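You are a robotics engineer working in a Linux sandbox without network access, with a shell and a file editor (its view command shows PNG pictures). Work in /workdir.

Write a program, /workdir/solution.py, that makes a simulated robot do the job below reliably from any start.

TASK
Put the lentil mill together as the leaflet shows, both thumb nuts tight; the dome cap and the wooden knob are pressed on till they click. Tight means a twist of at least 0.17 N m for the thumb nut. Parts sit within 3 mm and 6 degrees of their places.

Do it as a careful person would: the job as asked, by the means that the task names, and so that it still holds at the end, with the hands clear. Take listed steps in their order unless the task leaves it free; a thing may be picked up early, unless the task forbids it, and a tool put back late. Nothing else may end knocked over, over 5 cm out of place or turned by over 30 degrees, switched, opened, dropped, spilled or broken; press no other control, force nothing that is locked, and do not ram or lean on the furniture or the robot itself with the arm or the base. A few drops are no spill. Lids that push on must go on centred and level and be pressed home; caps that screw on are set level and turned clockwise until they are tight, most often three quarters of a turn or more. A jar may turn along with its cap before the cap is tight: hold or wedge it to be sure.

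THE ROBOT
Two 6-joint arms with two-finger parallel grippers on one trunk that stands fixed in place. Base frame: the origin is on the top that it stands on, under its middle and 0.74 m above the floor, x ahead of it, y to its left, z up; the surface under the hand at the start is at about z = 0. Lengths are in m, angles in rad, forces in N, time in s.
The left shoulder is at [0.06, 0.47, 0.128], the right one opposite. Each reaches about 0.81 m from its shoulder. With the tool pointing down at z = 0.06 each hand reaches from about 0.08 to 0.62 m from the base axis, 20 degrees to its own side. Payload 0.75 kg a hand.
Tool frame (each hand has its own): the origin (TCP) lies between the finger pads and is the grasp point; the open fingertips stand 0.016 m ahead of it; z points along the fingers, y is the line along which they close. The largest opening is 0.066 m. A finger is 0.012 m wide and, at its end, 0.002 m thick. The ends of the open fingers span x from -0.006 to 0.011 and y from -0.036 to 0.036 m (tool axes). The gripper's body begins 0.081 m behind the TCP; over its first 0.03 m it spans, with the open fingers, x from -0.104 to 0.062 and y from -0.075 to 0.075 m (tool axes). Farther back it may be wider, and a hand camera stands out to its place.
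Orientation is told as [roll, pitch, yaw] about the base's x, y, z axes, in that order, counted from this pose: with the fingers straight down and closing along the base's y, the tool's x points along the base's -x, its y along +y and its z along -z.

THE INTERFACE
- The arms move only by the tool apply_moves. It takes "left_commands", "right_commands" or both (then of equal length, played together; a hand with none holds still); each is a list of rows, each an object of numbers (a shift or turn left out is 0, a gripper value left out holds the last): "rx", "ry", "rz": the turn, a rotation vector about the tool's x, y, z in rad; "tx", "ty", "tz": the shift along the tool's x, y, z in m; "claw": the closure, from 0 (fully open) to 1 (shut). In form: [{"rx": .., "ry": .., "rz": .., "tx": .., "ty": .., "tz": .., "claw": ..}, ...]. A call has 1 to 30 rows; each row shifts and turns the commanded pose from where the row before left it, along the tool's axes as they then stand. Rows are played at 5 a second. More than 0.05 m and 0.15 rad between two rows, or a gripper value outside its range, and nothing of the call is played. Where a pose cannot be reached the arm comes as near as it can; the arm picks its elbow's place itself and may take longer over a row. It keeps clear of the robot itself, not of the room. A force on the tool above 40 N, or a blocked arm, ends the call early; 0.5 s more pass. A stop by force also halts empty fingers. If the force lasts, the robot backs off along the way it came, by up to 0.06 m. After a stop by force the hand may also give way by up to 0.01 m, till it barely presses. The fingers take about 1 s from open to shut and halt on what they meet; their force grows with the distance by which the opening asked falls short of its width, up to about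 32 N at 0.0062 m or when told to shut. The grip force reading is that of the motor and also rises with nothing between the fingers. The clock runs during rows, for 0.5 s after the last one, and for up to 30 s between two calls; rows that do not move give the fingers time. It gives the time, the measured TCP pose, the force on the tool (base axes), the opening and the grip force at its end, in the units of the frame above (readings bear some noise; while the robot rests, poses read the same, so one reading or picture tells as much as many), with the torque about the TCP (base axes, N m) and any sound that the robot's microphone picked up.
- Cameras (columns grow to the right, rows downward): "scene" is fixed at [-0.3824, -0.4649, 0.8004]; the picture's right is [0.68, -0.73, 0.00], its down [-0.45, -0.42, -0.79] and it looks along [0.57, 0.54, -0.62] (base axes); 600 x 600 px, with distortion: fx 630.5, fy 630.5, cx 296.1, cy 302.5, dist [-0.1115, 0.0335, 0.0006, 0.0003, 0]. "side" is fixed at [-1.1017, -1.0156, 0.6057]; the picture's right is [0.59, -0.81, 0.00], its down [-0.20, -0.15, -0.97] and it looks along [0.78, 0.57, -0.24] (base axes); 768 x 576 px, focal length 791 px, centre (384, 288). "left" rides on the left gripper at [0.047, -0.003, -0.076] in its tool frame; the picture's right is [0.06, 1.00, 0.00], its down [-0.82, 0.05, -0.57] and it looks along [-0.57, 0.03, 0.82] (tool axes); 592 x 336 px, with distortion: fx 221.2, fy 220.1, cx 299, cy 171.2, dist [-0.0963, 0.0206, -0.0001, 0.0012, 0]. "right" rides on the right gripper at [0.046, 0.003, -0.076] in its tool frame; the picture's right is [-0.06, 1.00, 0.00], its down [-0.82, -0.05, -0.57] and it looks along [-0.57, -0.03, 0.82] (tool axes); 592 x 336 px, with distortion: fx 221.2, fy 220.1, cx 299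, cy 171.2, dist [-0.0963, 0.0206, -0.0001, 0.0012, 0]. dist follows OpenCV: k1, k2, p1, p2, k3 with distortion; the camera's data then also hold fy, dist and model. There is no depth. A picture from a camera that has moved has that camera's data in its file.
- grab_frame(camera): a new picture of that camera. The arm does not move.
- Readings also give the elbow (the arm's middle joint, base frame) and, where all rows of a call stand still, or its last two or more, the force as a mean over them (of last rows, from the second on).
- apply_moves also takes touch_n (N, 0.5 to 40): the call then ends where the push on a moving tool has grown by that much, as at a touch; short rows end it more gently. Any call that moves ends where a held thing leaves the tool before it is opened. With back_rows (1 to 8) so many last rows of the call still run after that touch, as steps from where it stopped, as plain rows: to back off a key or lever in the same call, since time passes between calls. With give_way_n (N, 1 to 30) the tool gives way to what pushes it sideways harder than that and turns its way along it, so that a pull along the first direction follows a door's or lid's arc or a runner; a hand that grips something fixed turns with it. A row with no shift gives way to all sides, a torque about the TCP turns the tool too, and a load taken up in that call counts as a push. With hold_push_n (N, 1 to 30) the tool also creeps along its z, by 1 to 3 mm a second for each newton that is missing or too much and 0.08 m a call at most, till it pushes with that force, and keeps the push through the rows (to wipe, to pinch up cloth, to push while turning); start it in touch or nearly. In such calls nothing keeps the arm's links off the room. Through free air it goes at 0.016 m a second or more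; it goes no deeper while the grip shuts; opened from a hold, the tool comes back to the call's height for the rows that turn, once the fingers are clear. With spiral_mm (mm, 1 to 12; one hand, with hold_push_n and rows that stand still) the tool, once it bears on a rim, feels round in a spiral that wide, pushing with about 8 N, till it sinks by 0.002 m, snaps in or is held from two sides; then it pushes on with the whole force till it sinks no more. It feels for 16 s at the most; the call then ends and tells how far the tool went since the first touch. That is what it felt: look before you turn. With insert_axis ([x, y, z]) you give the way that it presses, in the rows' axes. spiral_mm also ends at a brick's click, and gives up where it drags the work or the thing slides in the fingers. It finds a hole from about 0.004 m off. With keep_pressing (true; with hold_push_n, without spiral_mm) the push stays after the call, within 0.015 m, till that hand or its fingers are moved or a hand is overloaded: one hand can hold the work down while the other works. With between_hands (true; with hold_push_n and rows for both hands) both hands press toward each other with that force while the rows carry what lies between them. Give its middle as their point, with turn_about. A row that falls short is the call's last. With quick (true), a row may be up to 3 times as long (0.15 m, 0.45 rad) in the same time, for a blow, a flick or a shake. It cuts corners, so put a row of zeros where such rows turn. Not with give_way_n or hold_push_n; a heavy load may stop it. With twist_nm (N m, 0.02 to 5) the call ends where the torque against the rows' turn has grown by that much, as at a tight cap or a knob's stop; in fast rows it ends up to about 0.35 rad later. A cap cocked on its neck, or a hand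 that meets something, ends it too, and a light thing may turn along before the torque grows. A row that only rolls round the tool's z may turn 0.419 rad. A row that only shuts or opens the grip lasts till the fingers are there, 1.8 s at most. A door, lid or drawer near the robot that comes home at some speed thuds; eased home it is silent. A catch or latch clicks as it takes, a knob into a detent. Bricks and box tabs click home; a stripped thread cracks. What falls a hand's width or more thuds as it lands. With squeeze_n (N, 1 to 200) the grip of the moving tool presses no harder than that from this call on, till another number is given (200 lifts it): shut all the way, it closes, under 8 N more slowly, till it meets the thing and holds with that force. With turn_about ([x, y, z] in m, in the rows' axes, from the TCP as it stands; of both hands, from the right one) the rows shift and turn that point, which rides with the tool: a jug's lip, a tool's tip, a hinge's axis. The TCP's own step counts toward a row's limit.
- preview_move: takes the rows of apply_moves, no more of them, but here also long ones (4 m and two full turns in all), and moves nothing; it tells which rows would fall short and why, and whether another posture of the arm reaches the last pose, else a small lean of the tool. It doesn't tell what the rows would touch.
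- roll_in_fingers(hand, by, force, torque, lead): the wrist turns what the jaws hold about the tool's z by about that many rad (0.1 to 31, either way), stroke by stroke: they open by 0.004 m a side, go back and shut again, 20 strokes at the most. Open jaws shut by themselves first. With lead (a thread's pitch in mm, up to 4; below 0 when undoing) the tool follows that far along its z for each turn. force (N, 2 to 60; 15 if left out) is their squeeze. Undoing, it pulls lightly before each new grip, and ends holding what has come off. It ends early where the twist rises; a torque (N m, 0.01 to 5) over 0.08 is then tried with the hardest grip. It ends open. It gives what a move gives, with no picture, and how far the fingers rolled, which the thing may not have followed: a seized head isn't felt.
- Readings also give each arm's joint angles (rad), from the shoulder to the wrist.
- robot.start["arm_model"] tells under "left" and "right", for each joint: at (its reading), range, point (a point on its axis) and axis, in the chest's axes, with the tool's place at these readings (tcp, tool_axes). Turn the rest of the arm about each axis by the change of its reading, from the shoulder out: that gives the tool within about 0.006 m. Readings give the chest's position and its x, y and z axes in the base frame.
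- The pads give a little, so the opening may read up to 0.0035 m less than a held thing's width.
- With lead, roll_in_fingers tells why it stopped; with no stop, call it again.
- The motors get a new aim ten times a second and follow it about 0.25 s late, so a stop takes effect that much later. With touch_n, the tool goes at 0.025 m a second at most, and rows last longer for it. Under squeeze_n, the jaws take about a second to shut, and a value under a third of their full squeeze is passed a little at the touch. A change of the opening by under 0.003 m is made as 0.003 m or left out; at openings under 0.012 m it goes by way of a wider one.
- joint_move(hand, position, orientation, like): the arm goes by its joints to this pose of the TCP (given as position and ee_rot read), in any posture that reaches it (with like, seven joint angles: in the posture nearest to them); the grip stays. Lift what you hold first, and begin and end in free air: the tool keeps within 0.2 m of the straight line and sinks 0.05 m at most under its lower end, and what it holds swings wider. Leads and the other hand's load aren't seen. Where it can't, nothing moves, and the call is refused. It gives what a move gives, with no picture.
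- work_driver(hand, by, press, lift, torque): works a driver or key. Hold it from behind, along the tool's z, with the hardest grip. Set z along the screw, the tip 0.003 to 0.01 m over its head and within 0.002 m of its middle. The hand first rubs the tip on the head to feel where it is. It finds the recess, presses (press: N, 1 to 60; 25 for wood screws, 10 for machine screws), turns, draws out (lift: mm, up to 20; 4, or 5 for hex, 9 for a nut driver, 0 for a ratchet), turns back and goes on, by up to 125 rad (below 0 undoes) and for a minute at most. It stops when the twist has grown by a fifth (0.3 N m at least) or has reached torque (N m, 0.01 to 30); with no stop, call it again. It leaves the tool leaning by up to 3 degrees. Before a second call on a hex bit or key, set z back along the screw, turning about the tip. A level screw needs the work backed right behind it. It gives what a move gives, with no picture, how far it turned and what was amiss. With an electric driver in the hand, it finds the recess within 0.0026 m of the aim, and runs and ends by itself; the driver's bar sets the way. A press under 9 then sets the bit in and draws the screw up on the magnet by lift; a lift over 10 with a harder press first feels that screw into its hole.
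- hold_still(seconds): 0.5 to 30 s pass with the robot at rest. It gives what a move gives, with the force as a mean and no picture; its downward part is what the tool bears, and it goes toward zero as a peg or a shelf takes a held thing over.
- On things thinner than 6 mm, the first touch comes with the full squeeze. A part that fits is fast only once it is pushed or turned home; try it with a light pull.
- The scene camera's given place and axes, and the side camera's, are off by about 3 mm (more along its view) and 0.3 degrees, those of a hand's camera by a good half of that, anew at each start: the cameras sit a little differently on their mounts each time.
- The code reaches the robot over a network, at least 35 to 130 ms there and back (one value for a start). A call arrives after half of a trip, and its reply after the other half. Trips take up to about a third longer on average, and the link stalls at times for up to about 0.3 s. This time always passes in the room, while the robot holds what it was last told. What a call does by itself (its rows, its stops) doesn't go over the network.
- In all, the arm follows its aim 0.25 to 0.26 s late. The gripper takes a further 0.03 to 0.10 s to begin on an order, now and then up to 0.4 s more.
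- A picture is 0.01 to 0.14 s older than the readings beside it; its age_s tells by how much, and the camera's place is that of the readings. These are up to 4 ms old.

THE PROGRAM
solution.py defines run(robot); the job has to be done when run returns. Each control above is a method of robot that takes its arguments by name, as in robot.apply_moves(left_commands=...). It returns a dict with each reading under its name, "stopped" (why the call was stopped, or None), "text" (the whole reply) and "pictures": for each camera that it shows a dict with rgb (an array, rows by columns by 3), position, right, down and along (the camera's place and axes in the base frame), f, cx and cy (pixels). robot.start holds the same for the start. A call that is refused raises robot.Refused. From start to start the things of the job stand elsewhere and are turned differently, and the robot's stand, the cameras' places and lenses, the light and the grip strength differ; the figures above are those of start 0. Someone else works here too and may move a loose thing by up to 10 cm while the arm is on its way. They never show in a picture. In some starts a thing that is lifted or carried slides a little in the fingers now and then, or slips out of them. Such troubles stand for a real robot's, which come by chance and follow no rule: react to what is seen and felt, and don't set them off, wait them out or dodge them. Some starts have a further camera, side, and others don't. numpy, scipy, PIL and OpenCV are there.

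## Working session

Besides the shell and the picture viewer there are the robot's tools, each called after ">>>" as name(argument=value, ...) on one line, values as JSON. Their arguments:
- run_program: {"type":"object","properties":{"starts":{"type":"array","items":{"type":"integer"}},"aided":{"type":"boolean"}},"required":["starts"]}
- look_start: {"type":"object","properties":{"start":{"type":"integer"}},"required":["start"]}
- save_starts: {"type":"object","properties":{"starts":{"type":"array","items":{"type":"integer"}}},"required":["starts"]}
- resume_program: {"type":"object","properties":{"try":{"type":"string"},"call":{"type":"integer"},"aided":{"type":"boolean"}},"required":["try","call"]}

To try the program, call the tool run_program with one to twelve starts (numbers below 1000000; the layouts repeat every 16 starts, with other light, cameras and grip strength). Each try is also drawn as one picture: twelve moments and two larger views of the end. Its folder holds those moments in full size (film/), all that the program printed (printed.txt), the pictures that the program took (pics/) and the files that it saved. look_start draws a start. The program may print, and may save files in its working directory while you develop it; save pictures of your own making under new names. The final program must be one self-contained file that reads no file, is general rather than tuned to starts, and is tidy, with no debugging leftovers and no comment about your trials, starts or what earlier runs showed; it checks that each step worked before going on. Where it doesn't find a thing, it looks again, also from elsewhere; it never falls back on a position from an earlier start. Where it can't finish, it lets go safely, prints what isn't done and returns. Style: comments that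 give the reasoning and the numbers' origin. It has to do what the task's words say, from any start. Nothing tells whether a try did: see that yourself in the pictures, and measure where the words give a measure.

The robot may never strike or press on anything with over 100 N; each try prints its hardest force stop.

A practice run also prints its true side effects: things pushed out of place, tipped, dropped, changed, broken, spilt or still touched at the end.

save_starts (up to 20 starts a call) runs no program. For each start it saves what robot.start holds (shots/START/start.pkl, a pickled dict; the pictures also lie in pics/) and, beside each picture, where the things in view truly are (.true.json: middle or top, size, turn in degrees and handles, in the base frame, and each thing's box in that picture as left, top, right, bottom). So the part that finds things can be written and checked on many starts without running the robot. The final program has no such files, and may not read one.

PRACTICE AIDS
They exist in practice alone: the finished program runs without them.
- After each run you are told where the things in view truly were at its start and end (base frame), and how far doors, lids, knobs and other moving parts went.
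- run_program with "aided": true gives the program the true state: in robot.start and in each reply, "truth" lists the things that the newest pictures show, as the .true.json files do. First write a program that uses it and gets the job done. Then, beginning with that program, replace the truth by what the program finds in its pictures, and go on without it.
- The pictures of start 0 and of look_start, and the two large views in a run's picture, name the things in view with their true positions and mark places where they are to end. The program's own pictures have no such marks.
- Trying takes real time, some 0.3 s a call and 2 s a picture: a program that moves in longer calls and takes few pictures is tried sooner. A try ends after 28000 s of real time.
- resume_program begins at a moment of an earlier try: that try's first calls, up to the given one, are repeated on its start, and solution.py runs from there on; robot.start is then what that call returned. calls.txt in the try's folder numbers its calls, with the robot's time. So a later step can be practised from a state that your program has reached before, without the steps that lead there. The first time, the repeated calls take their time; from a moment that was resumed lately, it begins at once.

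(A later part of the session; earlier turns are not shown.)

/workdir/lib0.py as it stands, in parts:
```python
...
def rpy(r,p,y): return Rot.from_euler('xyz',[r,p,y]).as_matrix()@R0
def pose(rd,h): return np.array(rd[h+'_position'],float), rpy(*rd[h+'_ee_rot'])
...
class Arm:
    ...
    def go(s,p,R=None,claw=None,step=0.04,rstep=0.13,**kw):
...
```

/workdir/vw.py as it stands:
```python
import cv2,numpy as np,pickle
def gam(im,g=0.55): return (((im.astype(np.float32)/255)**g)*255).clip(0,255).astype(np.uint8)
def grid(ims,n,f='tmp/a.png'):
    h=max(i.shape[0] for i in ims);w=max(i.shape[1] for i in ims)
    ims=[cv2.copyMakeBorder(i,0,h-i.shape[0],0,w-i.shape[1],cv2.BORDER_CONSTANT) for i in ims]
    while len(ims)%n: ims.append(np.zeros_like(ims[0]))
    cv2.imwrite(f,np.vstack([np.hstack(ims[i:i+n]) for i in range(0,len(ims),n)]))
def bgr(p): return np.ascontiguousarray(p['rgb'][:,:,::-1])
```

View /workdir/tmp/a.png

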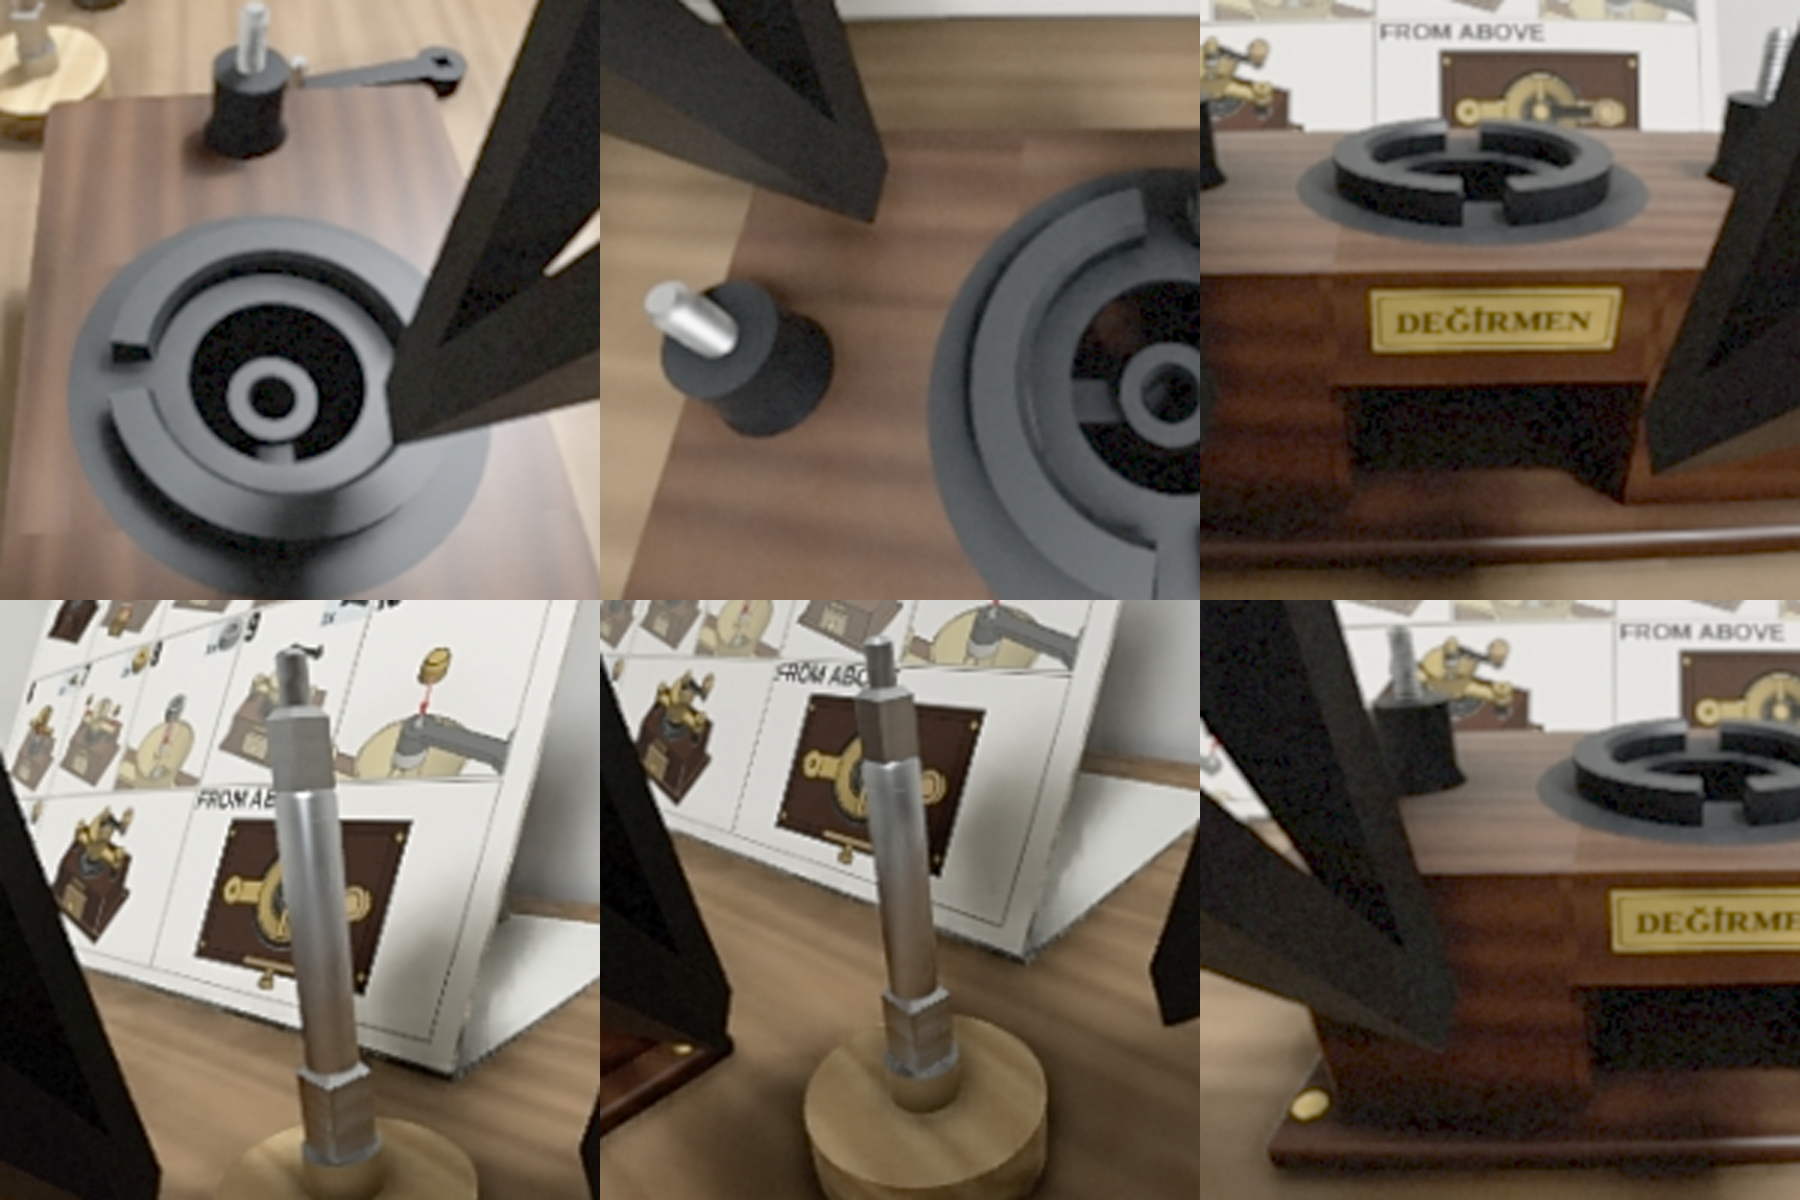

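```bash
cd /workdir; cat >> lib0.py <<'E'
def reach_ok(h,p,R,m=0.595):
    sh=np.array([0.06,0.47 if h=='left' else -0.47,0.128])
    return np.linalg.norm(np.array(p)-0.2*R[:,2]-sh)<m
E
cat > e3.py <<'E'
def run(robot):
    L=Arm(robot,'left');Rr=Arm(robot,'right')
    log=[];fr=[]
    rng=np.random.default_rng(0)
    def shot(a,tag):
        r=robot.grab_frame(camera=a.h);log.append((tag,a.h,a.last,r,a.p,a.R))
    Rr.go([0.3,-0.3,0.25],rpy(0,0,0))
    M=np.array([0.362,0.084,0.06])
    def sweep(a,n,yaws,tilts):
        k=0
        while k<n:
            R=rpy(rng.uniform(-0.25,0.25),rng.uniform(*tilts),rng.uniform(*yaws))
            look=R@np.array([-0.5,0,0.86]) 
            look=Rot.from_rotvec(rng.normal(0,0.1,3)).apply(R@np.array([-0.33,0,0.94]))
            cam=M-look*rng.uniform(0.14,0.30)
            p=cam-R@np.array([0.047,0,-0.076])
            if p[2]<0.125 or not reach_ok(a.h,p,R) or (p[0]>0.4) or p[0]<0.2: continue
            a.go(p,R);a.last=robot.hold_still(seconds=0.5);shot(a,'mill');k+=1
    sweep(L,40,(-2.0,0.6),(-0.6,0.35))
    # friction
    L.go([0.362,0.084,0.2],rpy(0,0,-0.9));L.go([0.362,0.084,0.14],rpy(0,0,-0.9))
    for i in range(4):
        r=robot.hold_still(seconds=[0.5,1,3,10][i]);fr.append(('hold',L.p,r));print('hold',r['left_position'],r['left_ee_rot'],r['left_wrist_force'])
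    for ax in range(3):
        for s in [1]*6+[-1]*12+[1]*6:
            p=L.p.copy();p[ax]+=0.001*s*(2 if ax==2 else 1)
            r=L.go(p);fr.append(('step',L.p,r))
        shot(L,'mill')
    L.go([0.3,0.35,0.25],rpy(0,0,0))
    Rr.go([0.3,-0.1,0.22],rpy(0,0,0.8))
    sweep(Rr,25,(0.3,1.9),(-0.9,0.1))
    pickle.dump((log,fr,robot.start),open('log.pkl','wb'))
E
cat lib0.py e3.py > solution.py
```

```text
(no output)
```

>>> run_program(starts=[1])

```text
start 1: the program ran to its end; ended at 280 s after 279 calls; force stops 0; side effects: none; picture: runs/004_start1/film.png
truly, at the start (base frame, m): flour drawer middle [0.366, 0.301, 0.019], turned -83.0 degrees; spindle middle [0.416, -0.093, 0.059], turned -100.0 degrees; cone burr middle [0.396, -0.167, 0.01], turned 67.0 degrees; ring burr middle [0.181, -0.051, 0.01], turned -142.0 degrees; hopper middle [0.371, 0.438, 0.018], turned 14.0 degrees; spacer collar middle [0.225, 0.045, 0.005], turned -36.0 degrees; mill crank middle [0.283, -0.086, 0.013], turned 12.0 degrees; thumb nut middle [0.204, 0.242, 0.008], turned 60.0 degrees; thumb nut middle [0.195, 0.146, 0.008], turned -59.0 degrees; dome cap middle [0.143, -0.131, 0.007], turned -61.0 degrees; wooden knob middle [0.263, -0.221, 0.015], turned -156.0 degrees; spindle block middle [0.416, -0.093, 0.009], turned -100.0 degrees; mill leaflet middle [0.587, 0.139, 0.133], turned -91.0 degrees; red tape gun middle [0.364, -0.365, 0.029], turned 0.0 degrees
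truly, at the end (base frame, m): flour drawer middle [0.366, 0.301, 0.019], turned -83.0 degrees; spindle middle [0.416, -0.093, 0.059], turned -100.0 degrees; cone burr middle [0.396, -0.167, 0.01], turned 67.0 degrees; ring burr middle [0.181, -0.051, 0.01], turned -142.0 degrees; hopper middle [0.371, 0.438, 0.018], turned 14.0 degrees; spacer collar middle [0.225, 0.045, 0.005], turned -36.0 degrees; mill crank middle [0.283, -0.086, 0.013], turned 12.0 degrees; thumb nut middle [0.204, 0.242, 0.008], turned 60.0 degrees; thumb nut middle [0.195, 0.146, 0.008], turned -59.0 degrees; dome cap middle [0.143, -0.131, 0.007], turned -61.0 degrees; wooden knob middle [0.263, -0.221, 0.015], turned -156.0 degrees; spindle block middle [0.416, -0.093, 0.009], turned -100.0 degrees; mill leaflet middle [0.587, 0.139, 0.133], turned -91.0 degrees; red tape gun middle [0.364, -0.365, 0.029], turned 0.0 degrees
 [ 0.3714 -0.043   0.1571] err mm [ 14.2 -12.1   2.6] deg [-2.42  3.78  3.59] F [-7.3, -5.2, -1.6] None
right go [ 0.3841 -0.0357  0.1489] err mm [14.  -8.5  5.6] deg [-2.28  3.14  4.61] F [0.8, 1.7, 2.8] None
right go [0.3378 0.0031 0.2029] err mm [ 15.9 -12.8   2.6] deg [-2.12  3.77  4.41] F [-6.0, -8.6, -2.7] None
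right go [0.3392 0.0364 0.1857] err mm [ 13.5 -12.6   1. ] deg [-2.38  3.92  3.26] F [-7.3, -12.8, -4.8] None
right go [0.2779 0.0006 0.1995] err mm [ 18.  -13.6  -0. ] deg [-3.14  3.94  4.13] F [5.0, 8.6, 1.7] None
right go [0.2688 0.0222 0.1387] err mm [  8.6 -20.2   6.2] deg [-2.76  3.13  3.63] F [-3.7, -6.8, -1.9] None
right go [0.3083 0.072  0.1557] err mm [  5.7 -14.1   1.3] deg [-2.41  3.82  3.37] F [-6.1, -13.2, -3.2] None
right go [0.3233 0.0342 0.1647] err mm [ 12.8 -11.9  -8.3] deg [-3.46  3.55  3.66] F [7.8, 14.1, 3.0] None
right go [0.2773 0.0574 0.1808] err mm [  9.2 -16.    4.2] deg [-2.63  3.53  4.21] F [-4.8, -13.9, -4.6] None
right go [0.3334 0.0511 0.1957] err mm [ 12.8 -12.5   1. ] deg [-2.82  3.67  3.45] F [-5.0, -11.3, -3.4] None
right go [0.2672 0.0264 0.2194] err mm [ 17.  -12.9  -0. ] deg [-3.27  3.92  3.31] F [4.3, 10.1, 3.1] None
right go [0.3534 0.061  0.1347] err mm [  6.  -11.6   0.2] deg [-2.73  3.61  3.64] F [-7.3, -12.6, -3.4] None
right go [ 0.3718 -0.0072  0.2048] err mm [18.7 -7.6 -8. ] deg [-3.09  3.92  3.17] F [10.0, 13.0, 3.8] None
right go [0.2943 0.0293 0.1508] err mm [ 12.1 -14.7  -3.4] deg [-3.38  4.08  4.32] F [6.7, 11.5, 1.5] None
right go [ 0.394  -0.0304  0.2163] err mm [19.3 -5.6 -0.5] deg [-2.53  3.71  3.06] F [-9.8, -9.0, -3.9] None
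right go [ 0.3124 -0.0296  0.1465] err mm [ 17.6 -15.    0.2] deg [-2.95  4.15  4.01] F [6.1, 6.0, -1.0] None
right go [0.2748 0.0494 0.2069] err mm [ 14.1 -16.1   4.6] deg [-2.69  3.25  4.09] F [-5.0, -12.5, -5.2] None
right go [ 0.228  -0.0006  0.1757] err mm [ 17.6 -19.    4.7] deg [-3.32  3.71  3.97] F [2.5, 7.8, 0.9] None
right go [ 0.3507 -0.0425  0.1799] err mm [ 15.9 -12.1   3.8] deg [-2.63  3.82  3.44] F [-8.4, -6.8, -1.7] None
right go [ 0.3031 -0.0004  0.2133] err mm [ 16.5 -14.6   5. ] deg [-2.17  3.45  4.11] F [-3.9, -9.7, -3.1] None
right go [0.2708 0.0454 0.1451] err mm [ 11.4 -18.3  10.5] deg [-1.91  3.5   4.02] F [0.9, 0.5, 2.7] None
right go [ 0.2279 -0.0209  0.1725] err mm [ 18.6 -17.    6.8] deg [-2.6   3.23  3.59] F [2.6, 8.1, 0.5] None
right go [0.3514 0.0586 0.1463] err mm [  8.2 -10.5   0.2] deg [-2.6   3.56  3.62] F [-7.8, -12.7, -3.0] None
```

```bash
cd /workdir; grep -n hold runs/004_start1/printed.txt; python3 -c "
import pickle,numpy as np
np.set_printoptions(suppress=True,precision=1,linewidth=200)
log,fr,st=pickle.load(open('runs/004_start1/log.pkl','rb'))
S=[f for f in fr if f[0]=='step']
for a in range(3):
    s=S[a*24:a*24+24]
    c=np.array([f[1] for f in s])-[0.362,0.084,0.14];m=np.array([f[2]['left_position'] for f in s])-[0.362,0.084,0.14]
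    print('cmd',c[:,a]*1000);print(m.T*1000)
for l in log:
    if 'short' in l[2]['text'] or 'reach' in l[2]['text']: print(l[2]['text'][:300])
print(fr[3][2]['text'])
"; grep -n "right go" runs/004_start1/printed.txt | head -5
```

```text
44:hold [0.3808, 0.1009, 0.1499] [-0.073, -0.04, -0.866] [0.4, -0.9, 3.2]
45:hold [0.3806, 0.1009, 0.1495] [-0.073, -0.038, -0.866] [0.2, -1.0, 2.2]
46:hold [0.3804, 0.101, 0.1487] [-0.074, -0.037, -0.866] [-0.1, 0.8, 2.2]
47:hold [0.3795, 0.1012, 0.147] [-0.075, -0.033, -0.867] [-1.2, 0.6, 1.1]
cmd [ 1.  2.  3.  4.  5.  6.  5.  4.  3.  2.  1.  0. -1. -2. -3. -4. -5. -6. -5. -4. -3. -2. -1.  0.]
[[17.5 17.5 17.7 17.9 18.9 19.2 19.2 19.2 19.7 19.7 19.2 19.3 18.8 18.3 16.5 15.9 14.5 13.6 13.4 13.  12.8 12.9 13.4 14. ]
 [17.2 17.1 16.8 16.9 16.9 17.  17.1 17.1 16.5 16.5 17.2 17.1 17.3 17.8 17.  17.4 16.6 17.  16.8 17.  17.2 17.1 16.5 16.2]
 [ 6.9  6.8  6.7  4.8  4.4  4.4  4.6  4.7  4.7  4.6  3.7  3.2  2.3  0.8 -0.1 -1.4 -2.  -2.9 -2.8 -3.  -2.8 -2.6 -0.6  1.2]]
cmd [ 1.  2.  3.  4.  5.  6.  5.  4.  3.  2.  1.  0. -1. -2. -3. -4. -5. -6. -5. -4. -3. -2. -1.  0.]
[[14.1 14.1 14.2 14.2 15.1 14.5 14.5 14.5 14.5 14.4 15.3 15.8 16.1 16.5 17.5 18.2 18.2 17.9 17.4 17.4 17.4 17.3 16.9 16.8]
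 [16.1 16.1 16.5 17.9 18.9 19.6 19.7 19.8 19.8 19.7 19.2 18.2 18.3 17.1 16.5 15.4 14.9 14.4 13.9 13.8 13.8 13.8 14.6 14.6]
 [ 1.4  1.4  0.4 -1.9 -1.9 -2.4 -2.4 -2.3 -2.2 -1.4  0.4  2.3  3.2  5.1  5.   4.7  5.3  4.9  4.8  4.8  4.8  4.3  1.8  1.8]]
cmd [  2.   4.   6.   8.  10.  12.  10.   8.   6.   4.   2.   0.  -2.  -4.  -6.  -8. -10. -12. -10.  -8.  -6.  -4.  -2.   0.]
[[16.2 15.5 15.2 14.8 14.9 14.4 14.8 15.6 16.7 16.8 16.7 16.6 16.6 16.6 16.9 16.7 16.7 16.6 16.1 15.9 15.  15.1 15.  14.9]
 [15.1 15.9 16.6 17.  17.1 17.4 17.1 16.2 15.1 15.1 15.3 15.2 15.2 15.2 15.1 15.  15.3 15.2 15.7 16.  17.  17.1 17.2 17.6]
 [ 0.9  0.9  1.9  2.2  4.7  5.4  6.3  6.4  5.3  4.8  3.1  1.5  0.3 -1.4 -2.7 -4.  -6.4 -7.6 -7.7 -7.7 -7.6 -5.7 -4.4 -3.2]]
time: 152.8
left_position: [0.3795, 0.1012, 0.147]
left_ee_rot: [-0.075, -0.033, -0.867]
left_wrist_force: [-1.2, 0.6, 1.1]
left_mean force: [-0.34, 0.48, 1.72]
left_torque: [0.05, 0.06, 0.04]
left_opening: 0.0661
left_finger_force: 0.1
left_joint angles: [0.826, 0.447, 0.0, 1.213, 0.077, 1.452, -0.051]
left_elbow: [0.184, 0.3351, 0.373]
right_position: [0.2979, -0.3014, 0.2499]
right_ee_rot: [0.007, 0.0, -0.002]
right_wrist_force: [-0.3, 0.1, -0.6]
right_mean force: [-0.02, 0.08, 0.0]
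right_torque: [0.0, 0.0, -0.03]
right_opening: 0.0661
right_finger_force: 0.0
right_joint angles: [0.613, -0.225, 0.0, 1.742, 0.005, 1.621, 0.613]
right_elbow: [0.0529, -0.4751, 0.434]
chest position: [0.0001, 0.0, 0.128]
chest axes: [[1.0, 0.0, 0.0], [0.0, 1.0, 0.0], [0.0, 0.0, 1.0]]
1:right go [ 0.3  -0.3   0.25] err mm [-0.1  1.6 -0.2] deg [ 0.17  0.11 -0.17] F [4.2, 3.1, 2.7] None
121:right go [ 0.3  -0.1   0.22] err mm [-1.  -2.4  1.1] deg [-0.04  0.04 -0.63] F [-4.5, -7.1, -3.7] None
122:right go [0.2238 0.0265 0.1708] err mm [ 12.8 -21.1  11.8] deg [-2.34  3.25  4.  ] F [-1.6, -4.5, 0.9] None
123:right go [ 0.2868 -0.0037  0.1937] err mm [ 13.6 -15.6   3.4] deg [-3.05  3.47  3.5 ] F [-4.6, -4.3, -2.9] None
124:right go [ 0.3714 -0.043   0.1571] err mm [ 14.2 -12.1   2.6] deg [-2.42  3.78  3.59] F [-7.3, -5.2, -1.6] None
```

```bash
cd /workdir; sed -n '2,43p' runs/004_start1/printed.txt | cut -c1-100 | awk 'NR<=14'; cat > kin0.py <<'E'
import numpy as np
from scipy.spatial.transform import Rotation as Rot
def fk(m,q,full=False):
    T=np.eye(4);ax=[];pt=[]
    for i in range(7):
        a=np.array(m['axis'][i],float)
        if not a.any(): ax.append(a);pt.append(a);continue
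        a/=np.linalg.norm(a);p=np.array(m['point'][i])
        ax.append(T[:3,:3]@a);pt.append(T[:3,:3]@p+T[:3,3]+[0,0,0.128])
        R=Rot.from_rotvec(a*(q[i]-m['at'][i])).as_matrix()
        D=np.eye(4);D[:3,:3]=R;D[:3,3]=p-R@p;T=T@D
    p=T[:3,:3]@np.array(m['tcp'])+T[:3,3]+[0,0,0.128];R=T[:3,:3]@np.array(m['tool_axes']).T
    return (p,R,np.array(ax),np.array(pt)) if full else (p,R)
E
python3 -c "
import pickle,numpy as np
from kin0 import *;from lib0 import *
np.set_printoptions(suppress=True,precision=4,linewidth=200)
log,fr,st=pickle.load(open('runs/004_start1/log.pkl','rb'))
for h in ('left','right'):
  m=st['arm_model'][h];p,R,ax,pt=fk(m,np.zeros(7),True);print(p,R);print(np.c_[ax,pt])
  e=[]
  for l in log:
    if l[1]!=h: continue
    p,R=fk(m,l[2][h+'_joint angles']);q,Q=pose(l[2],h);c=l[3]['pictures'][h]
    e.append(np.r_[(p-q)*1000,np.degrees(Rot.from_matrix(R@Q.T).as_rotvec()),Q.T@(c['position']-q)*1000,Q.T@c['along'],Q.T@c['right']])
  print(np.mean(e,0));print(np.std(e,0))
"
```

```text
left go [0.3623 0.1609 0.1903] err mm [-0.9 -0.5  4.6] deg [-0.32 -0.38  0.25] F [-1.2, -0.2, 1.9] N
left go [0.3401 0.1129 0.2679] err mm [0.9 1.6 0.1] deg [ 0.15 -0.06 -0.1 ] F [-7.0, 8.6, -5.9] None
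left go [0.3323 0.0773 0.1934] err mm [-1.3  0.3  0.7] deg [-0.15  0.33 -0.34] F [-6.5, 10.7, -4.3] 
left go [0.3546 0.08   0.1707] err mm [-1.7 -3.  -7. ] deg [ 0.95  0.75 -0.46] F [8.0, -10.5, 2.0] N
left go [0.3525 0.0945 0.13  ] err mm [-0.9 -2.1 -5.9] deg [0.71 0.48 0.04] F [4.7, -8.5, -0.2] None
left go [0.3641 0.0805 0.1389] err mm [0.9 1.4 0.5] deg [-0.21  0.27  0.48] F [-6.8, 9.8, -2.4] None
left go [0.3622 0.0878 0.1267] err mm [-0.1 -0.4  0.9] deg [ 0.18 -0.19  0.1 ] F [-7.5, 9.4, -3.4] N
left go [0.3523 0.0618 0.1385] err mm [ 1.6 -0.4 -7.9] deg [ 0.67  0.67 -0.14] F [5.5, -9.6, 1.4] No
left go [0.3362 0.0952 0.2272] err mm [-0.9 -0.3  0.3] deg [ 0.31 -0.33  0.04] F [-8.2, 9.0, -4.8] N
left go [0.2923 0.0791 0.1619] err mm [ 2.  -2.  -3.2] deg [ 0.51  0.29 -0.07] F [3.9, -8.1, 1.0] No
left go [0.37   0.0693 0.1753] err mm [0.2 0.4 0.1] deg [ 0.35 -0.23 -0.47] F [-7.3, 11.8, -5.1] Non
left go [0.3537 0.0766 0.1468] err mm [ 0. -2.  1.] deg [ 0.26 -0.07  0.38] F [-9.7, 11.4, -3.6] Non
left go [0.3259 0.1379 0.1333] err mm [ 0.8 -1.6 -3.1] deg [ 0.64  0.45 -0.22] F [3.7, -6.1, 0.3] No
left go [0.3064 0.1203 0.1625] err mm [ 2.4  0.5 -5.6] deg [0.23 0.63 0.68] F [3.1, -4.7, -1.5] None
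[0.1193 0.47   0.9277] [[ 1.      0.0009 -0.0008]
 [-0.0009  1.      0.0001]
 [ 0.0009 -0.0001  1.    ]]
[[ 0.      0.     -1.      0.06    0.47    0.08  ]
 [ 0.0001  1.      0.      0.06    0.47    0.128 ]
 [ 0.      0.      0.      0.      0.      0.    ]
 [ 0.0001  1.      0.      0.1195  0.47    0.428 ]
 [-0.     -0.     -1.      0.1195  0.47    0.628 ]
 [ 0.0001  1.     -0.0001  0.1195  0.47    0.728 ]
 [ 0.     -0.0001 -1.      0.1194  0.47    0.8327]]
[  0.0178  -0.0472   0.0207   0.011    0.0106   0.0021  45.7269  -3.1026 -76.307   -0.5751   0.0342   0.8174   0.0594   0.9982   0.    ]
[0.27   0.2558 0.3562 0.0558 0.054  0.0548 0.3693 0.5322 0.2809 0.0006 0.0011 0.0004 0.0007 0.0001 0.0014]
[ 0.1193 -0.47    0.9278] [[ 1.     -0.0007 -0.0009]
 [ 0.0007  1.      0.0001]
 [ 0.0009 -0.      1.    ]]
[[ 0.      0.      1.      0.06   -0.47    0.08  ]
 [ 0.0001  1.      0.      0.06   -0.47    0.128 ]
 [ 0.      0.      0.      0.      0.      0.    ]
 [ 0.0001  1.      0.      0.1195 -0.47    0.428 ]
 [-0.0001 -0.      1.      0.1195 -0.4701  0.6281]
 [ 0.0001  1.     -0.      0.1195 -0.47    0.728 ]
 [-0.0001  0.0001  1.      0.1194 -0.47    0.8328]]
[  0.172    0.015    0.0784   0.0265  -0.0051  -0.0244  47.7776   3.0088 -76.3545  -0.5739  -0.0359   0.8181  -0.0598   0.9982   0.0019]
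[0.3436 0.2466 0.3686 0.06   0.0412 0.0571 0.2388 0.5678 0.2554 0.0008 0.0008 0.0005 0.0007 0.     0.0007]
```

```bash
cd /workdir; python3 -c "
import pickle,numpy as np
from kin0 import *;from lib0 import *
np.set_printoptions(suppress=True,precision=3,linewidth=200)
log,fr,st=pickle.load(open('runs/004_start1/log.pkl','rb'))
pp=None
for i,l in enumerate(log[:46]):
    h=l[1];q,Q=pose(l[2],h)
    if np.linalg.norm(q-l[4])>0.009 or i in(13,14,15,16,17): print(i,((q-l[4])*1000).round(1),np.degrees(Rot.from_matrix(Q@l[5].T).as_rotvec()).round(1),l[2][h+'_joint angles'], np.linalg.norm(l[4]-0.2*l[5][:,2]-[0.06,0.47*(1 if h=='left' else -1),0.128]).round(3))
" | head -20
```

```text
13 [ 2.6  1.2 -5.7] [0.5 0.4 0.5] [1.054, 0.003, 0.0, 1.887, -0.302, 0.848, 0.314] 0.402
14 [ 1.8  0.9 -0.8] [0.4 0.2 0.3] [1.056, -0.251, 0.0, 2.112, -0.262, 0.716, 0.206] 0.347
15 [-1.1 -0.  -0.1] [ 0.5 -0.2 -0.5] [1.286, 0.548, 0.0, 1.105, -0.487, 1.705, 1.566] 0.545
16 [-0.4 -1.   0.2] [ 0.1 -0.3 -0. ] [1.002, 0.562, 0.0, 0.874, -0.271, 1.784, -0.26] 0.571
17 [-1.2 -2.1 -4.3] [ 0.7  0.2 -0.5] [0.935, 0.082, 0.0, 1.876, -0.134, 0.756, 0.054] 0.403
22 [19.8 20.  12.2] [-3.5  1.9  1.6] [1.335, 0.178, 0.0, 1.47, -0.372, 1.447, 1.52] 0.499
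23 [16.6 19.7  6.8] [-3.8  2.   1.5] [0.935, 0.162, 0.0, 1.515, -0.059, 1.169, -0.147] 0.487
24 [18.1 21.5 10.6] [-3.4  1.9  1.2] [1.288, 0.171, 0.0, 1.477, -0.503, 1.435, 1.267] 0.498
25 [17.5 21.   5.7] [-4.   2.1  1.2] [0.977, 0.265, 0.0, 1.185, -0.157, 1.745, -0.675] 0.542
26 [18.8 19.2 -2.9] [-3.2  3.   0.9] [0.651, 0.508, 0.0, 1.038, 0.401, 1.682, 1.23] 0.555
27 [19.7 17.7 -2.4] [-3.3  2.6  2. ] [0.904, 0.346, 0.0, 1.307, -0.122, 1.482, -0.291] 0.52
28 [19.5 22.7 -3.5] [-3.6  2.7  0.8] [0.623, 0.11, 0.0, 1.421, 0.321, 1.524, -0.26] 0.501
29 [21.1 24.2  5.1] [-4.   2.1  1.5] [0.759, 0.634, 0.0, 0.705, 0.213, 1.941, 1.164] 0.592
30 [19.2 19.5 -4.3] [-3.8  2.8  1.8] [0.862, 0.305, 0.0, 1.332, -0.087, 1.571, 1.016] 0.518
31 [19.1 14.7  3.8] [-3.1  2.2  1.6] [1.22, 0.164, 0.0, 1.634, -0.433, 1.175, 1.293] 0.464
32 [16.7 20.4  6.5] [-3.9  2.3  1.2] [0.937, 0.541, 0.0, 0.801, -0.117, 1.946, -0.857] 0.585
33 [17.9 15.2  6.3] [-3.7  2.2  1.1] [1.025, 0.389, 0.0, 1.361, -0.223, 1.271, 1.548] 0.513
34 [17.4 20.6  3.2] [-3.9  2.3  1.3] [0.869, 0.552, 0.0, 0.771, -0.065, 1.995, 0.298] 0.588
35 [20.8 14.7  1.5] [-3.3  2.6  1.3] [0.97, 0.445, 0.0, 1.166, -0.014, 1.58, 0.579] 0.541
36 [21.3 20.8 -1.1] [-3.5  2.5  1.9] [1.009, 0.307, 0.0, 1.23, -0.29, 1.672, -0.616] 0.534
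```

```bash
mkdir -p /workdir/src; cd /workdir
cat > src/a_geom.py <<'E'
import numpy as np
import cv2
from scipy.optimize import linear_sum_assignment
from scipy.spatial.transform import Rotation

MM = 0.001
UP = np.array([0.0, 0.0, 1.0])


# ----------------------------------------------------------------------------
# Poses: 4 x 4 matrices, lengths in m
# ----------------------------------------------------------------------------

def turn(vector):
    return cv2.Rodrigues(np.asarray(vector, float).reshape(3, 1))[0]


def turn_vector(R):
    return Rotation.from_matrix(R).as_rotvec()


def frame(position=(0, 0, 0), R=None, yaw=0.0):
    T = np.eye(4)
    T[:3, :3] = turn([0, 0, yaw]) if R is None else R
    T[:3, 3] = position
    return T


def inverse(T):
    return frame(-T[:3, :3].T @ T[:3, 3], T[:3, :3].T)


def apply(T, points):
    return np.asarray(points) @ T[:3, :3].T + T[:3, 3]


def nudge(T, step):
    """T shifted by step[:3] and turned about its own origin by step[3:], in the parent's axes."""
    return frame(T[:3, 3] + step[:3], turn(step[3:6]) @ T[:3, :3])


def gap(A, B):
    """The step for which nudge(B, step) is A."""
    return np.r_[A[:3, 3] - B[:3, 3], turn_vector(A[:3, :3] @ B[:3, :3].T)]


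def yaw_of(T):
    return np.arctan2(T[1, 0] - T[0, 1], T[0, 0] + T[1, 1])


def lean_of(T):
    return np.arccos(np.clip(T[2, 2], -1, 1))


def wrap(angle, period=2 * np.pi):
    return (angle + period / 2) % period - period / 2


def unit(v):
    v = np.asarray(v, float)
    return v / (np.linalg.norm(v, axis=-1, keepdims=True) + 1e-12)


# ----------------------------------------------------------------------------
# Shapes: each gives points on its visible edges and tells what it hides.
# They are written in mm and kept in m.
# ----------------------------------------------------------------------------

def line_points(a, b, pitch):
    a, b = np.array(a, float), np.array(b, float)
    n = max(1, int(np.linalg.norm(b - a) / pitch + 0.37))
    s = (np.arange(n)[:, None] + 0.5) / n
    return (a + s * (b - a)) * MM, np.tile(unit(b - a), (n, 1))


class Wire:
    """Edges that hide nothing: the rim of a hole, a label."""

    def __init__(self, points, closed=True, pitch=1.5):
        ends = list(points[1:]) + ([points[0]] if closed else [])
        pieces = [line_points(a, b, pitch) for a, b in zip(points, ends)]
        self.points, self.tangents = (np.vstack(x) for x in zip(*pieces))

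    def edges(self, eye):
        return self.points, self.tangents

    def hides(self, points, eye):
        return np.zeros(len(points), bool)


class Block(Wire):
    """A box from corner low to corner high. skip names faces (as '-z') whose edges do not show."""

    def __init__(self, low, high, pitch=3.0, skip=()):
        self.low, self.high = np.array(low) * MM, np.array(high) * MM
        pieces = []
        for k in range(3):
            i, j = (k + 1) % 3, (k + 2) % 3
            for si, sj in ((0, 0), (0, 1), (1, 0), (1, 1)):
                if '-+'[si] + 'xyz'[i] in skip or '-+'[sj] + 'xyz'[j] in skip:
                    continue
                a = np.zeros(3)
                a[i], a[j], a[k] = (low, high)[si][i], (low, high)[sj][j], low[k]
                b = a.copy()
                b[k] = high[k]
                pieces.append(line_points(a, b, pitch))
        pieces.append((np.zeros((0, 3)), np.zeros((0, 3))))
        self.points, self.tangents = (np.vstack(x) for x in zip(*pieces))

    def hides(self, points, eye):
        ray = eye - points + 1e-12
        a, b = (self.low + 0.1 * MM - points) / ray, (self.high - 0.1 * MM - points) / ray
        enter, leave = np.minimum(a, b).max(1), np.maximum(a, b).min(1)
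        return (leave > np.maximum(enter, 0)) & (enter < 1)


class Lathe:
    """A body of revolution about z from a profile of (radius, z) corners.

    rims lists the corners that show as circles (all, if None). slot cuts away
    |y| < slot. place moves the whole body.
    """

    def __init__(self, profile, rims=None, pitch=1.5, slot=0.0, place=None):
        profile = np.array(profile, float)
        self.slot, self.place = slot * MM, np.eye(4) if place is None else place
        points, tangents = [np.zeros((0, 3))], [np.zeros((0, 3))]
        for r, z in profile[list(range(len(profile)) if rims is None else rims)]:
            if r > 0:
                n = max(12, 4 * int(np.pi * r / pitch / 2 + 0.37))
                a = (np.arange(n) + 0.5) * 2 * np.pi / n
                ring = np.c_[r * np.cos(a), r * np.sin(a), np.full(n, z)]
                keep = np.abs(ring[:, 1]) >= slot
                points.append(ring[keep] * MM)
                tangents.append(np.c_[-np.sin(a), np.cos(a), 0 * a][keep])
        self.points, self.tangents = np.vstack(points), np.vstack(tangents)
        self.a, self.b = profile[:-1] * MM, profile[1:] * MM
        # Outline points ride on the walls that rise; each has its radius, height and slope.
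        walls = [np.zeros((0, 3))]
        for a, b in zip(profile[:-1], profile[1:]):
            if b[1] - a[1] > 0.2:
                n = max(1, int(np.linalg.norm(b - a) / pitch + 0.37))
                s = (np.arange(n)[:, None] + 0.5) / n
                walls.append(np.c_[(a + s * (b - a)) * MM, np.full(n, (b[0] - a[0]) / (b[1] - a[1]))])
        self.walls = np.vstack(walls)

    def edges(self, eye):
        eye = apply(inverse(self.place), eye)
        r, z, slope = self.walls.T
        cosine = (r + slope * (eye[2] - z)) / (np.hypot(eye[0], eye[1]) + 1e-9)
        points, tangents = [self.points], [self.tangents]
        for side in (-1, 1):
            a = np.arctan2(eye[1], eye[0]) + side * np.arccos(np.clip(cosine, -1, 1))
            # A wall seen from within its cone has no outline: such points go onto the axis with no tangent.
            real = (np.abs(cosine) < 1)[:, None]
            points.append(np.c_[r * np.cos(a), r * np.sin(a), z] * np.where(real, 1, [0, 0, 1]))
            tangents.append(unit(np.c_[slope * np.cos(a), slope * np.sin(a), 1 + 0 * a]) * real)
        return apply(self.place, np.vstack(points)), np.vstack(tangents) @ self.place[:3, :3].T

    def hides(self, points, eye):
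        back = inverse(self.place)
        points = apply(back, points)
        ray = unit(apply(back, eye) - points)
        x, y, z = points.T[:, :, None]
        dx, dy, dz = ray.T[:, :, None]
        (r0, z0), (r1, z1) = self.a.T, self.b.T
        flat = np.abs(z1 - z0) < 1e-7
        slope = (r1 - r0) / np.where(flat, 1, z1 - z0)
        radius = r0 + slope * (z - z0)
        A = dx * dx + dy * dy - (slope * dz) ** 2 + 1e-12
        B = x * dx + y * dy - radius * slope * dz
        square = B * B - A * (x * x + y * y - radius * radius)
        root = np.sqrt(np.maximum(square, 0))
        hidden = np.zeros(len(points), bool)
        for s in ((-B - root) / A, (-B + root) / A):
            s = np.where(flat, (z0 - z) / (dz + 1e-12), s)
            rr, zz = np.hypot(x + s * dx, y + s * dy), z + s * dz
            on = np.where(flat, (rr - r0) * (rr - r1) < 0, (square > 0) & ((zz - z0) * (zz - z1) < 0))
            hidden |= (on & (s > 0.4 * MM) & (np.abs(y + s * dy) >= self.slot)).any(1)
        return hidden


class Model:
    """A rigid thing made of shapes."""

    def __init__(self, *shapes):
        self.shapes = shapes

    def edges(self, eye):
        return tuple(np.vstack(x) for x in zip(*(s.edges(eye) for s in self.shapes)))

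    def hides(self, points, eye):
        hidden = np.zeros(len(points), bool)
        for shape in self.shapes:
            hidden[~hidden] = shape.hides(points[~hidden], eye)
        return hidden


def square(half, z):
    return [(half, half, z), (-half, half, z), (-half, -half, z), (half, -half, z)]
E
cat > src/c_vision.py <<'E'

# ----------------------------------------------------------------------------
# Pictures, and fitting a model's edges to them
# ----------------------------------------------------------------------------

class Shot:
    """One picture. pose is the camera's believed pose in the base frame."""

    def __init__(self, picture):
        self.rgb = picture['rgb']
        self.image = cv2.GaussianBlur(self.rgb.astype(np.float32), (0, 0), 0.6)
        self.focal = np.array([picture['f'], picture.get('fy', picture['f'])], float)
        self.centre = np.array([picture['cx'], picture['cy']], float)
        self.dist = np.array(picture.get('dist', np.zeros(5)), float)
        u, _, v = np.linalg.svd(np.array([picture['right'], picture['down'], picture['along']], float).T)
        self.pose = frame(picture['position'], u @ v)
        self.free = np.ones(self.rgb.shape[:2], bool)

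    def project(self, points):
        """Pixels of points given in the camera's frame."""
        depth = np.maximum(points[..., 2], 0.01)
        x, y = points[..., 0] / depth, points[..., 1] / depth
        k1, k2, p1, p2 = self.dist[:4]
        r2 = x * x + y * y
        k = 1 + np.minimum(r2, 4) * (k1 + k2 * np.minimum(r2, 4))
        return np.stack([x * k + 2 * p1 * x * y + p2 * (r2 + 2 * x * x),
                         y * k + 2 * p2 * x * y + p1 * (r2 + 2 * y * y)], -1) * self.focal + self.centre

    def shows(self, pixels, margin=3):
        height, width = self.free.shape
        u, v = pixels[..., 0], pixels[..., 1]
        inside = (u > margin) & (u < width - 1 - margin) & (v > margin) & (v < height - 1 - margin)
        return inside & self.free[np.clip(v + 0.5, 0, height - 1).astype(int),
                                  np.clip(u + 0.5, 0, width - 1).astype(int)]

    def sample(self, pixels):
        pixels = pixels.astype(np.float32)
        return cv2.remap(self.image, pixels[..., 0], pixels[..., 1], cv2.INTER_LINEAR,
                         borderMode=cv2.BORDER_REPLICATE)


class Outline:
    """The edge points of a model that a shot should show, with the model at pose in the camera's frame."""

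    def __init__(self, shot, model, pose, others=()):
        self.shot = shot
        eye = inverse(pose)[:3, 3]
        points, tangents = model.edges(eye)
        seen = apply(pose, points)
        pixels = shot.project(seen)
        along = shot.project(seen + tangents @ pose[:3, :3].T * 0.1 * MM) - pixels
        full = 0.1 * MM * shot.focal[0] / np.maximum(seen[:, 2], 0.01)
        keep = (seen[:, 2] > 0.02) & shot.shows(pixels) & (np.linalg.norm(along, axis=1) > 0.2 * full)
        keep[keep] = ~model.hides(points[keep], eye)
        for other, place in others:
            back = inverse(place)
            keep[keep] = ~other.hides(apply(back, seen[keep]), back[:3, 3])
        self.index = np.flatnonzero(keep)
        self.points, self.pixels = points[keep], pixels[keep]
        self.along = unit(along[keep])
        self.normals = self.along[:, ::-1] * [1, -1]

    def measure(self, reach):
        """Steps in brightness or colour across each edge point, within reach px: offsets and strengths."""
        s = np.arange(-reach - 1.0, reach + 1.01, 0.5)
        line = self.pixels[:, None] + s[:, None] * self.normals[:, None]
        profile = sum(self.shot.sample(line + k * self.along[:, None]) for k in (-1.2, 0, 1.2)) / 3
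        step = np.linalg.norm(profile[:, 2:] - profile[:, :-2], axis=2)
        a, b, c = step[:, :-2], step[:, 1:-1], step[:, 2:]
        peak = (b > a) & (b >= c) & self.shot.shows(line[:, 2:-2], 1)
        offsets = s[2:-2] + 0.25 * (a - c) / np.minimum(a - 2 * b + c, -1e-6) * peak
        # Grain and wood figure both grow with brightness, so a step counts relative to it.
        strength = b / (2.5 + 0.045 * np.linalg.norm(profile[:, 2:-2], axis=2)) * peak
        return offsets, strength

    def match(self, reach):
        """For each point the likeliest edge: its offset in px and a weight from 0 to 1."""
        offsets, strength = self.measure(reach)
        trust = strength ** 2 / (strength ** 2 + 1.0)
        best = (trust * np.exp(-1.0 * (offsets / reach) ** 2)).argmax(1)
        rows = np.arange(len(best))
        return offsets[rows, best], trust[rows, best]
E
cat > dev.py <<'E'
import glob,pickle,json,sys,time,os
for f in sorted(glob.glob('/workdir/src/[a-y]_*.py')): exec(compile(open(f).read(),f,'exec'))
from vw import gam,grid
np.set_printoptions(suppress=True,precision=3,linewidth=200)
def draw(shot,outs,k=2,box=None,g=0.55,match=None):
    im=cv2.resize(gam(shot.rgb[:,:,::-1],g),None,fx=k,fy=k,interpolation=cv2.INTER_CUBIC)
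    for o in outs:
        col=np.tile([0,255,0],(len(o.pixels),1))
        if match and len(o.pixels):
            d,w=o.match(match);col[(np.abs(d)>0.7)]=[0,0,255];col[w<0.25]=[255,128,0]
        for p,c in zip(o.pixels,col): cv2.circle(im,tuple(np.round(((p+0.5)*k-0.5)*8).astype(int)),6,tuple(map(int,c)),-1,cv2.LINE_AA,3)
    if box is not None:
        cx,cy,w,h=box;x=int(np.clip(cx-w/2,0,shot.rgb.shape[1]-w));y=int(np.clip(cy-h/2,0,shot.rgb.shape[0]-h));im=im[int(y*k):int((y+h)*k),int(x*k):int((x+w)*k)]
    return np.ascontiguousarray(im[::-1,::-1])
E
cat > m_try.py <<'E'
from dev import *
def mill(p):
    g=lambda k:p[k]
    L,W,H=p['L'],p['W'],p['H']
    S=[Block((-W,-L,p['ph']),(W,L,H),skip=('-z',)),Block((-p['pW'],-p['pL'],0),(p['pW'],p['pL'],p['ph']),skip=('+z',),pitch=5),
       Lathe([(p['fr'],H),(p['fr'],H+0.15),(p['lr'],H+0.15)],rims=[0,2],pitch=2.5),
       Lathe([(p['wo'],H),(p['wo'],p['wz']),(p['wi'],p['wz']),(p['wi'],H)],rims=[1,2],slot=4,pitch=2.5),
       Lathe([(p['bo'],p['bz']-0.1),(p['bo'],p['bz']),(p['bi'],p['bz'])],rims=[1,2])]
    for s in (-1,1):
        S.append(Lathe([(p['p0'],H),(p['p1'],H+4),(p['p2'],p['pz']),(p['sr'],p['pz']),(p['sr'],p['sz']),(0,p['sz'])],rims=[0,2,4],place=frame((0,s*p['py']*MM,0))))
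        for t in(-1,1):
            S.append(Wire([(t*np.sqrt(p['wo']**2-16),s*p['nw'],p['wz']),(t*np.sqrt(p['wi']**2-16),s*p['nw'],p['wz'])],closed=False))
    S.append(Wire([(-W-.3,p['lw'],p['l0']),(-W-.3,p['lw'],p['l1']),(-W-.3,-p['lw'],p['l1']),(-W-.3,-p['lw'],p['l0'])],pitch=2.5))
    S.append(Wire([(-W,p['dw'],p['ph']),(-W,p['dw'],p['dz']),(-W,-p['dw'],p['dz']),(-W,-p['dw'],p['ph'])],closed=False,pitch=2.5))
    return Model(*S)
P=dict(L=88,W=48,H=64,ph=8,pW=58,pL=98,fr=40,lr=19,wo=32,wi=24,wz=72,bo=9,bi=4.3,bz=56,p0=10,p1=9,p2=8,pz=84,sr=3,sz=102,py=70,nw=4,lw=22,l0=47,l1=60,dw=28,dz=40)
if __name__=='__main__':
    log=pickle.load(open('runs/003_start1/log.pkl','rb'))
    M=mill(P);T=frame((0.362,0.084,0));ims=[]
    for i in (2,5,9,10):
        s=Shot(log[i][3]['pictures']['left']);ims.append(draw(s,[Outline(s,M,inverse(s.pose)@T)],1.5))
    grid(ims,2)
E
python3 m_try.py
```

```text
(no output)
```

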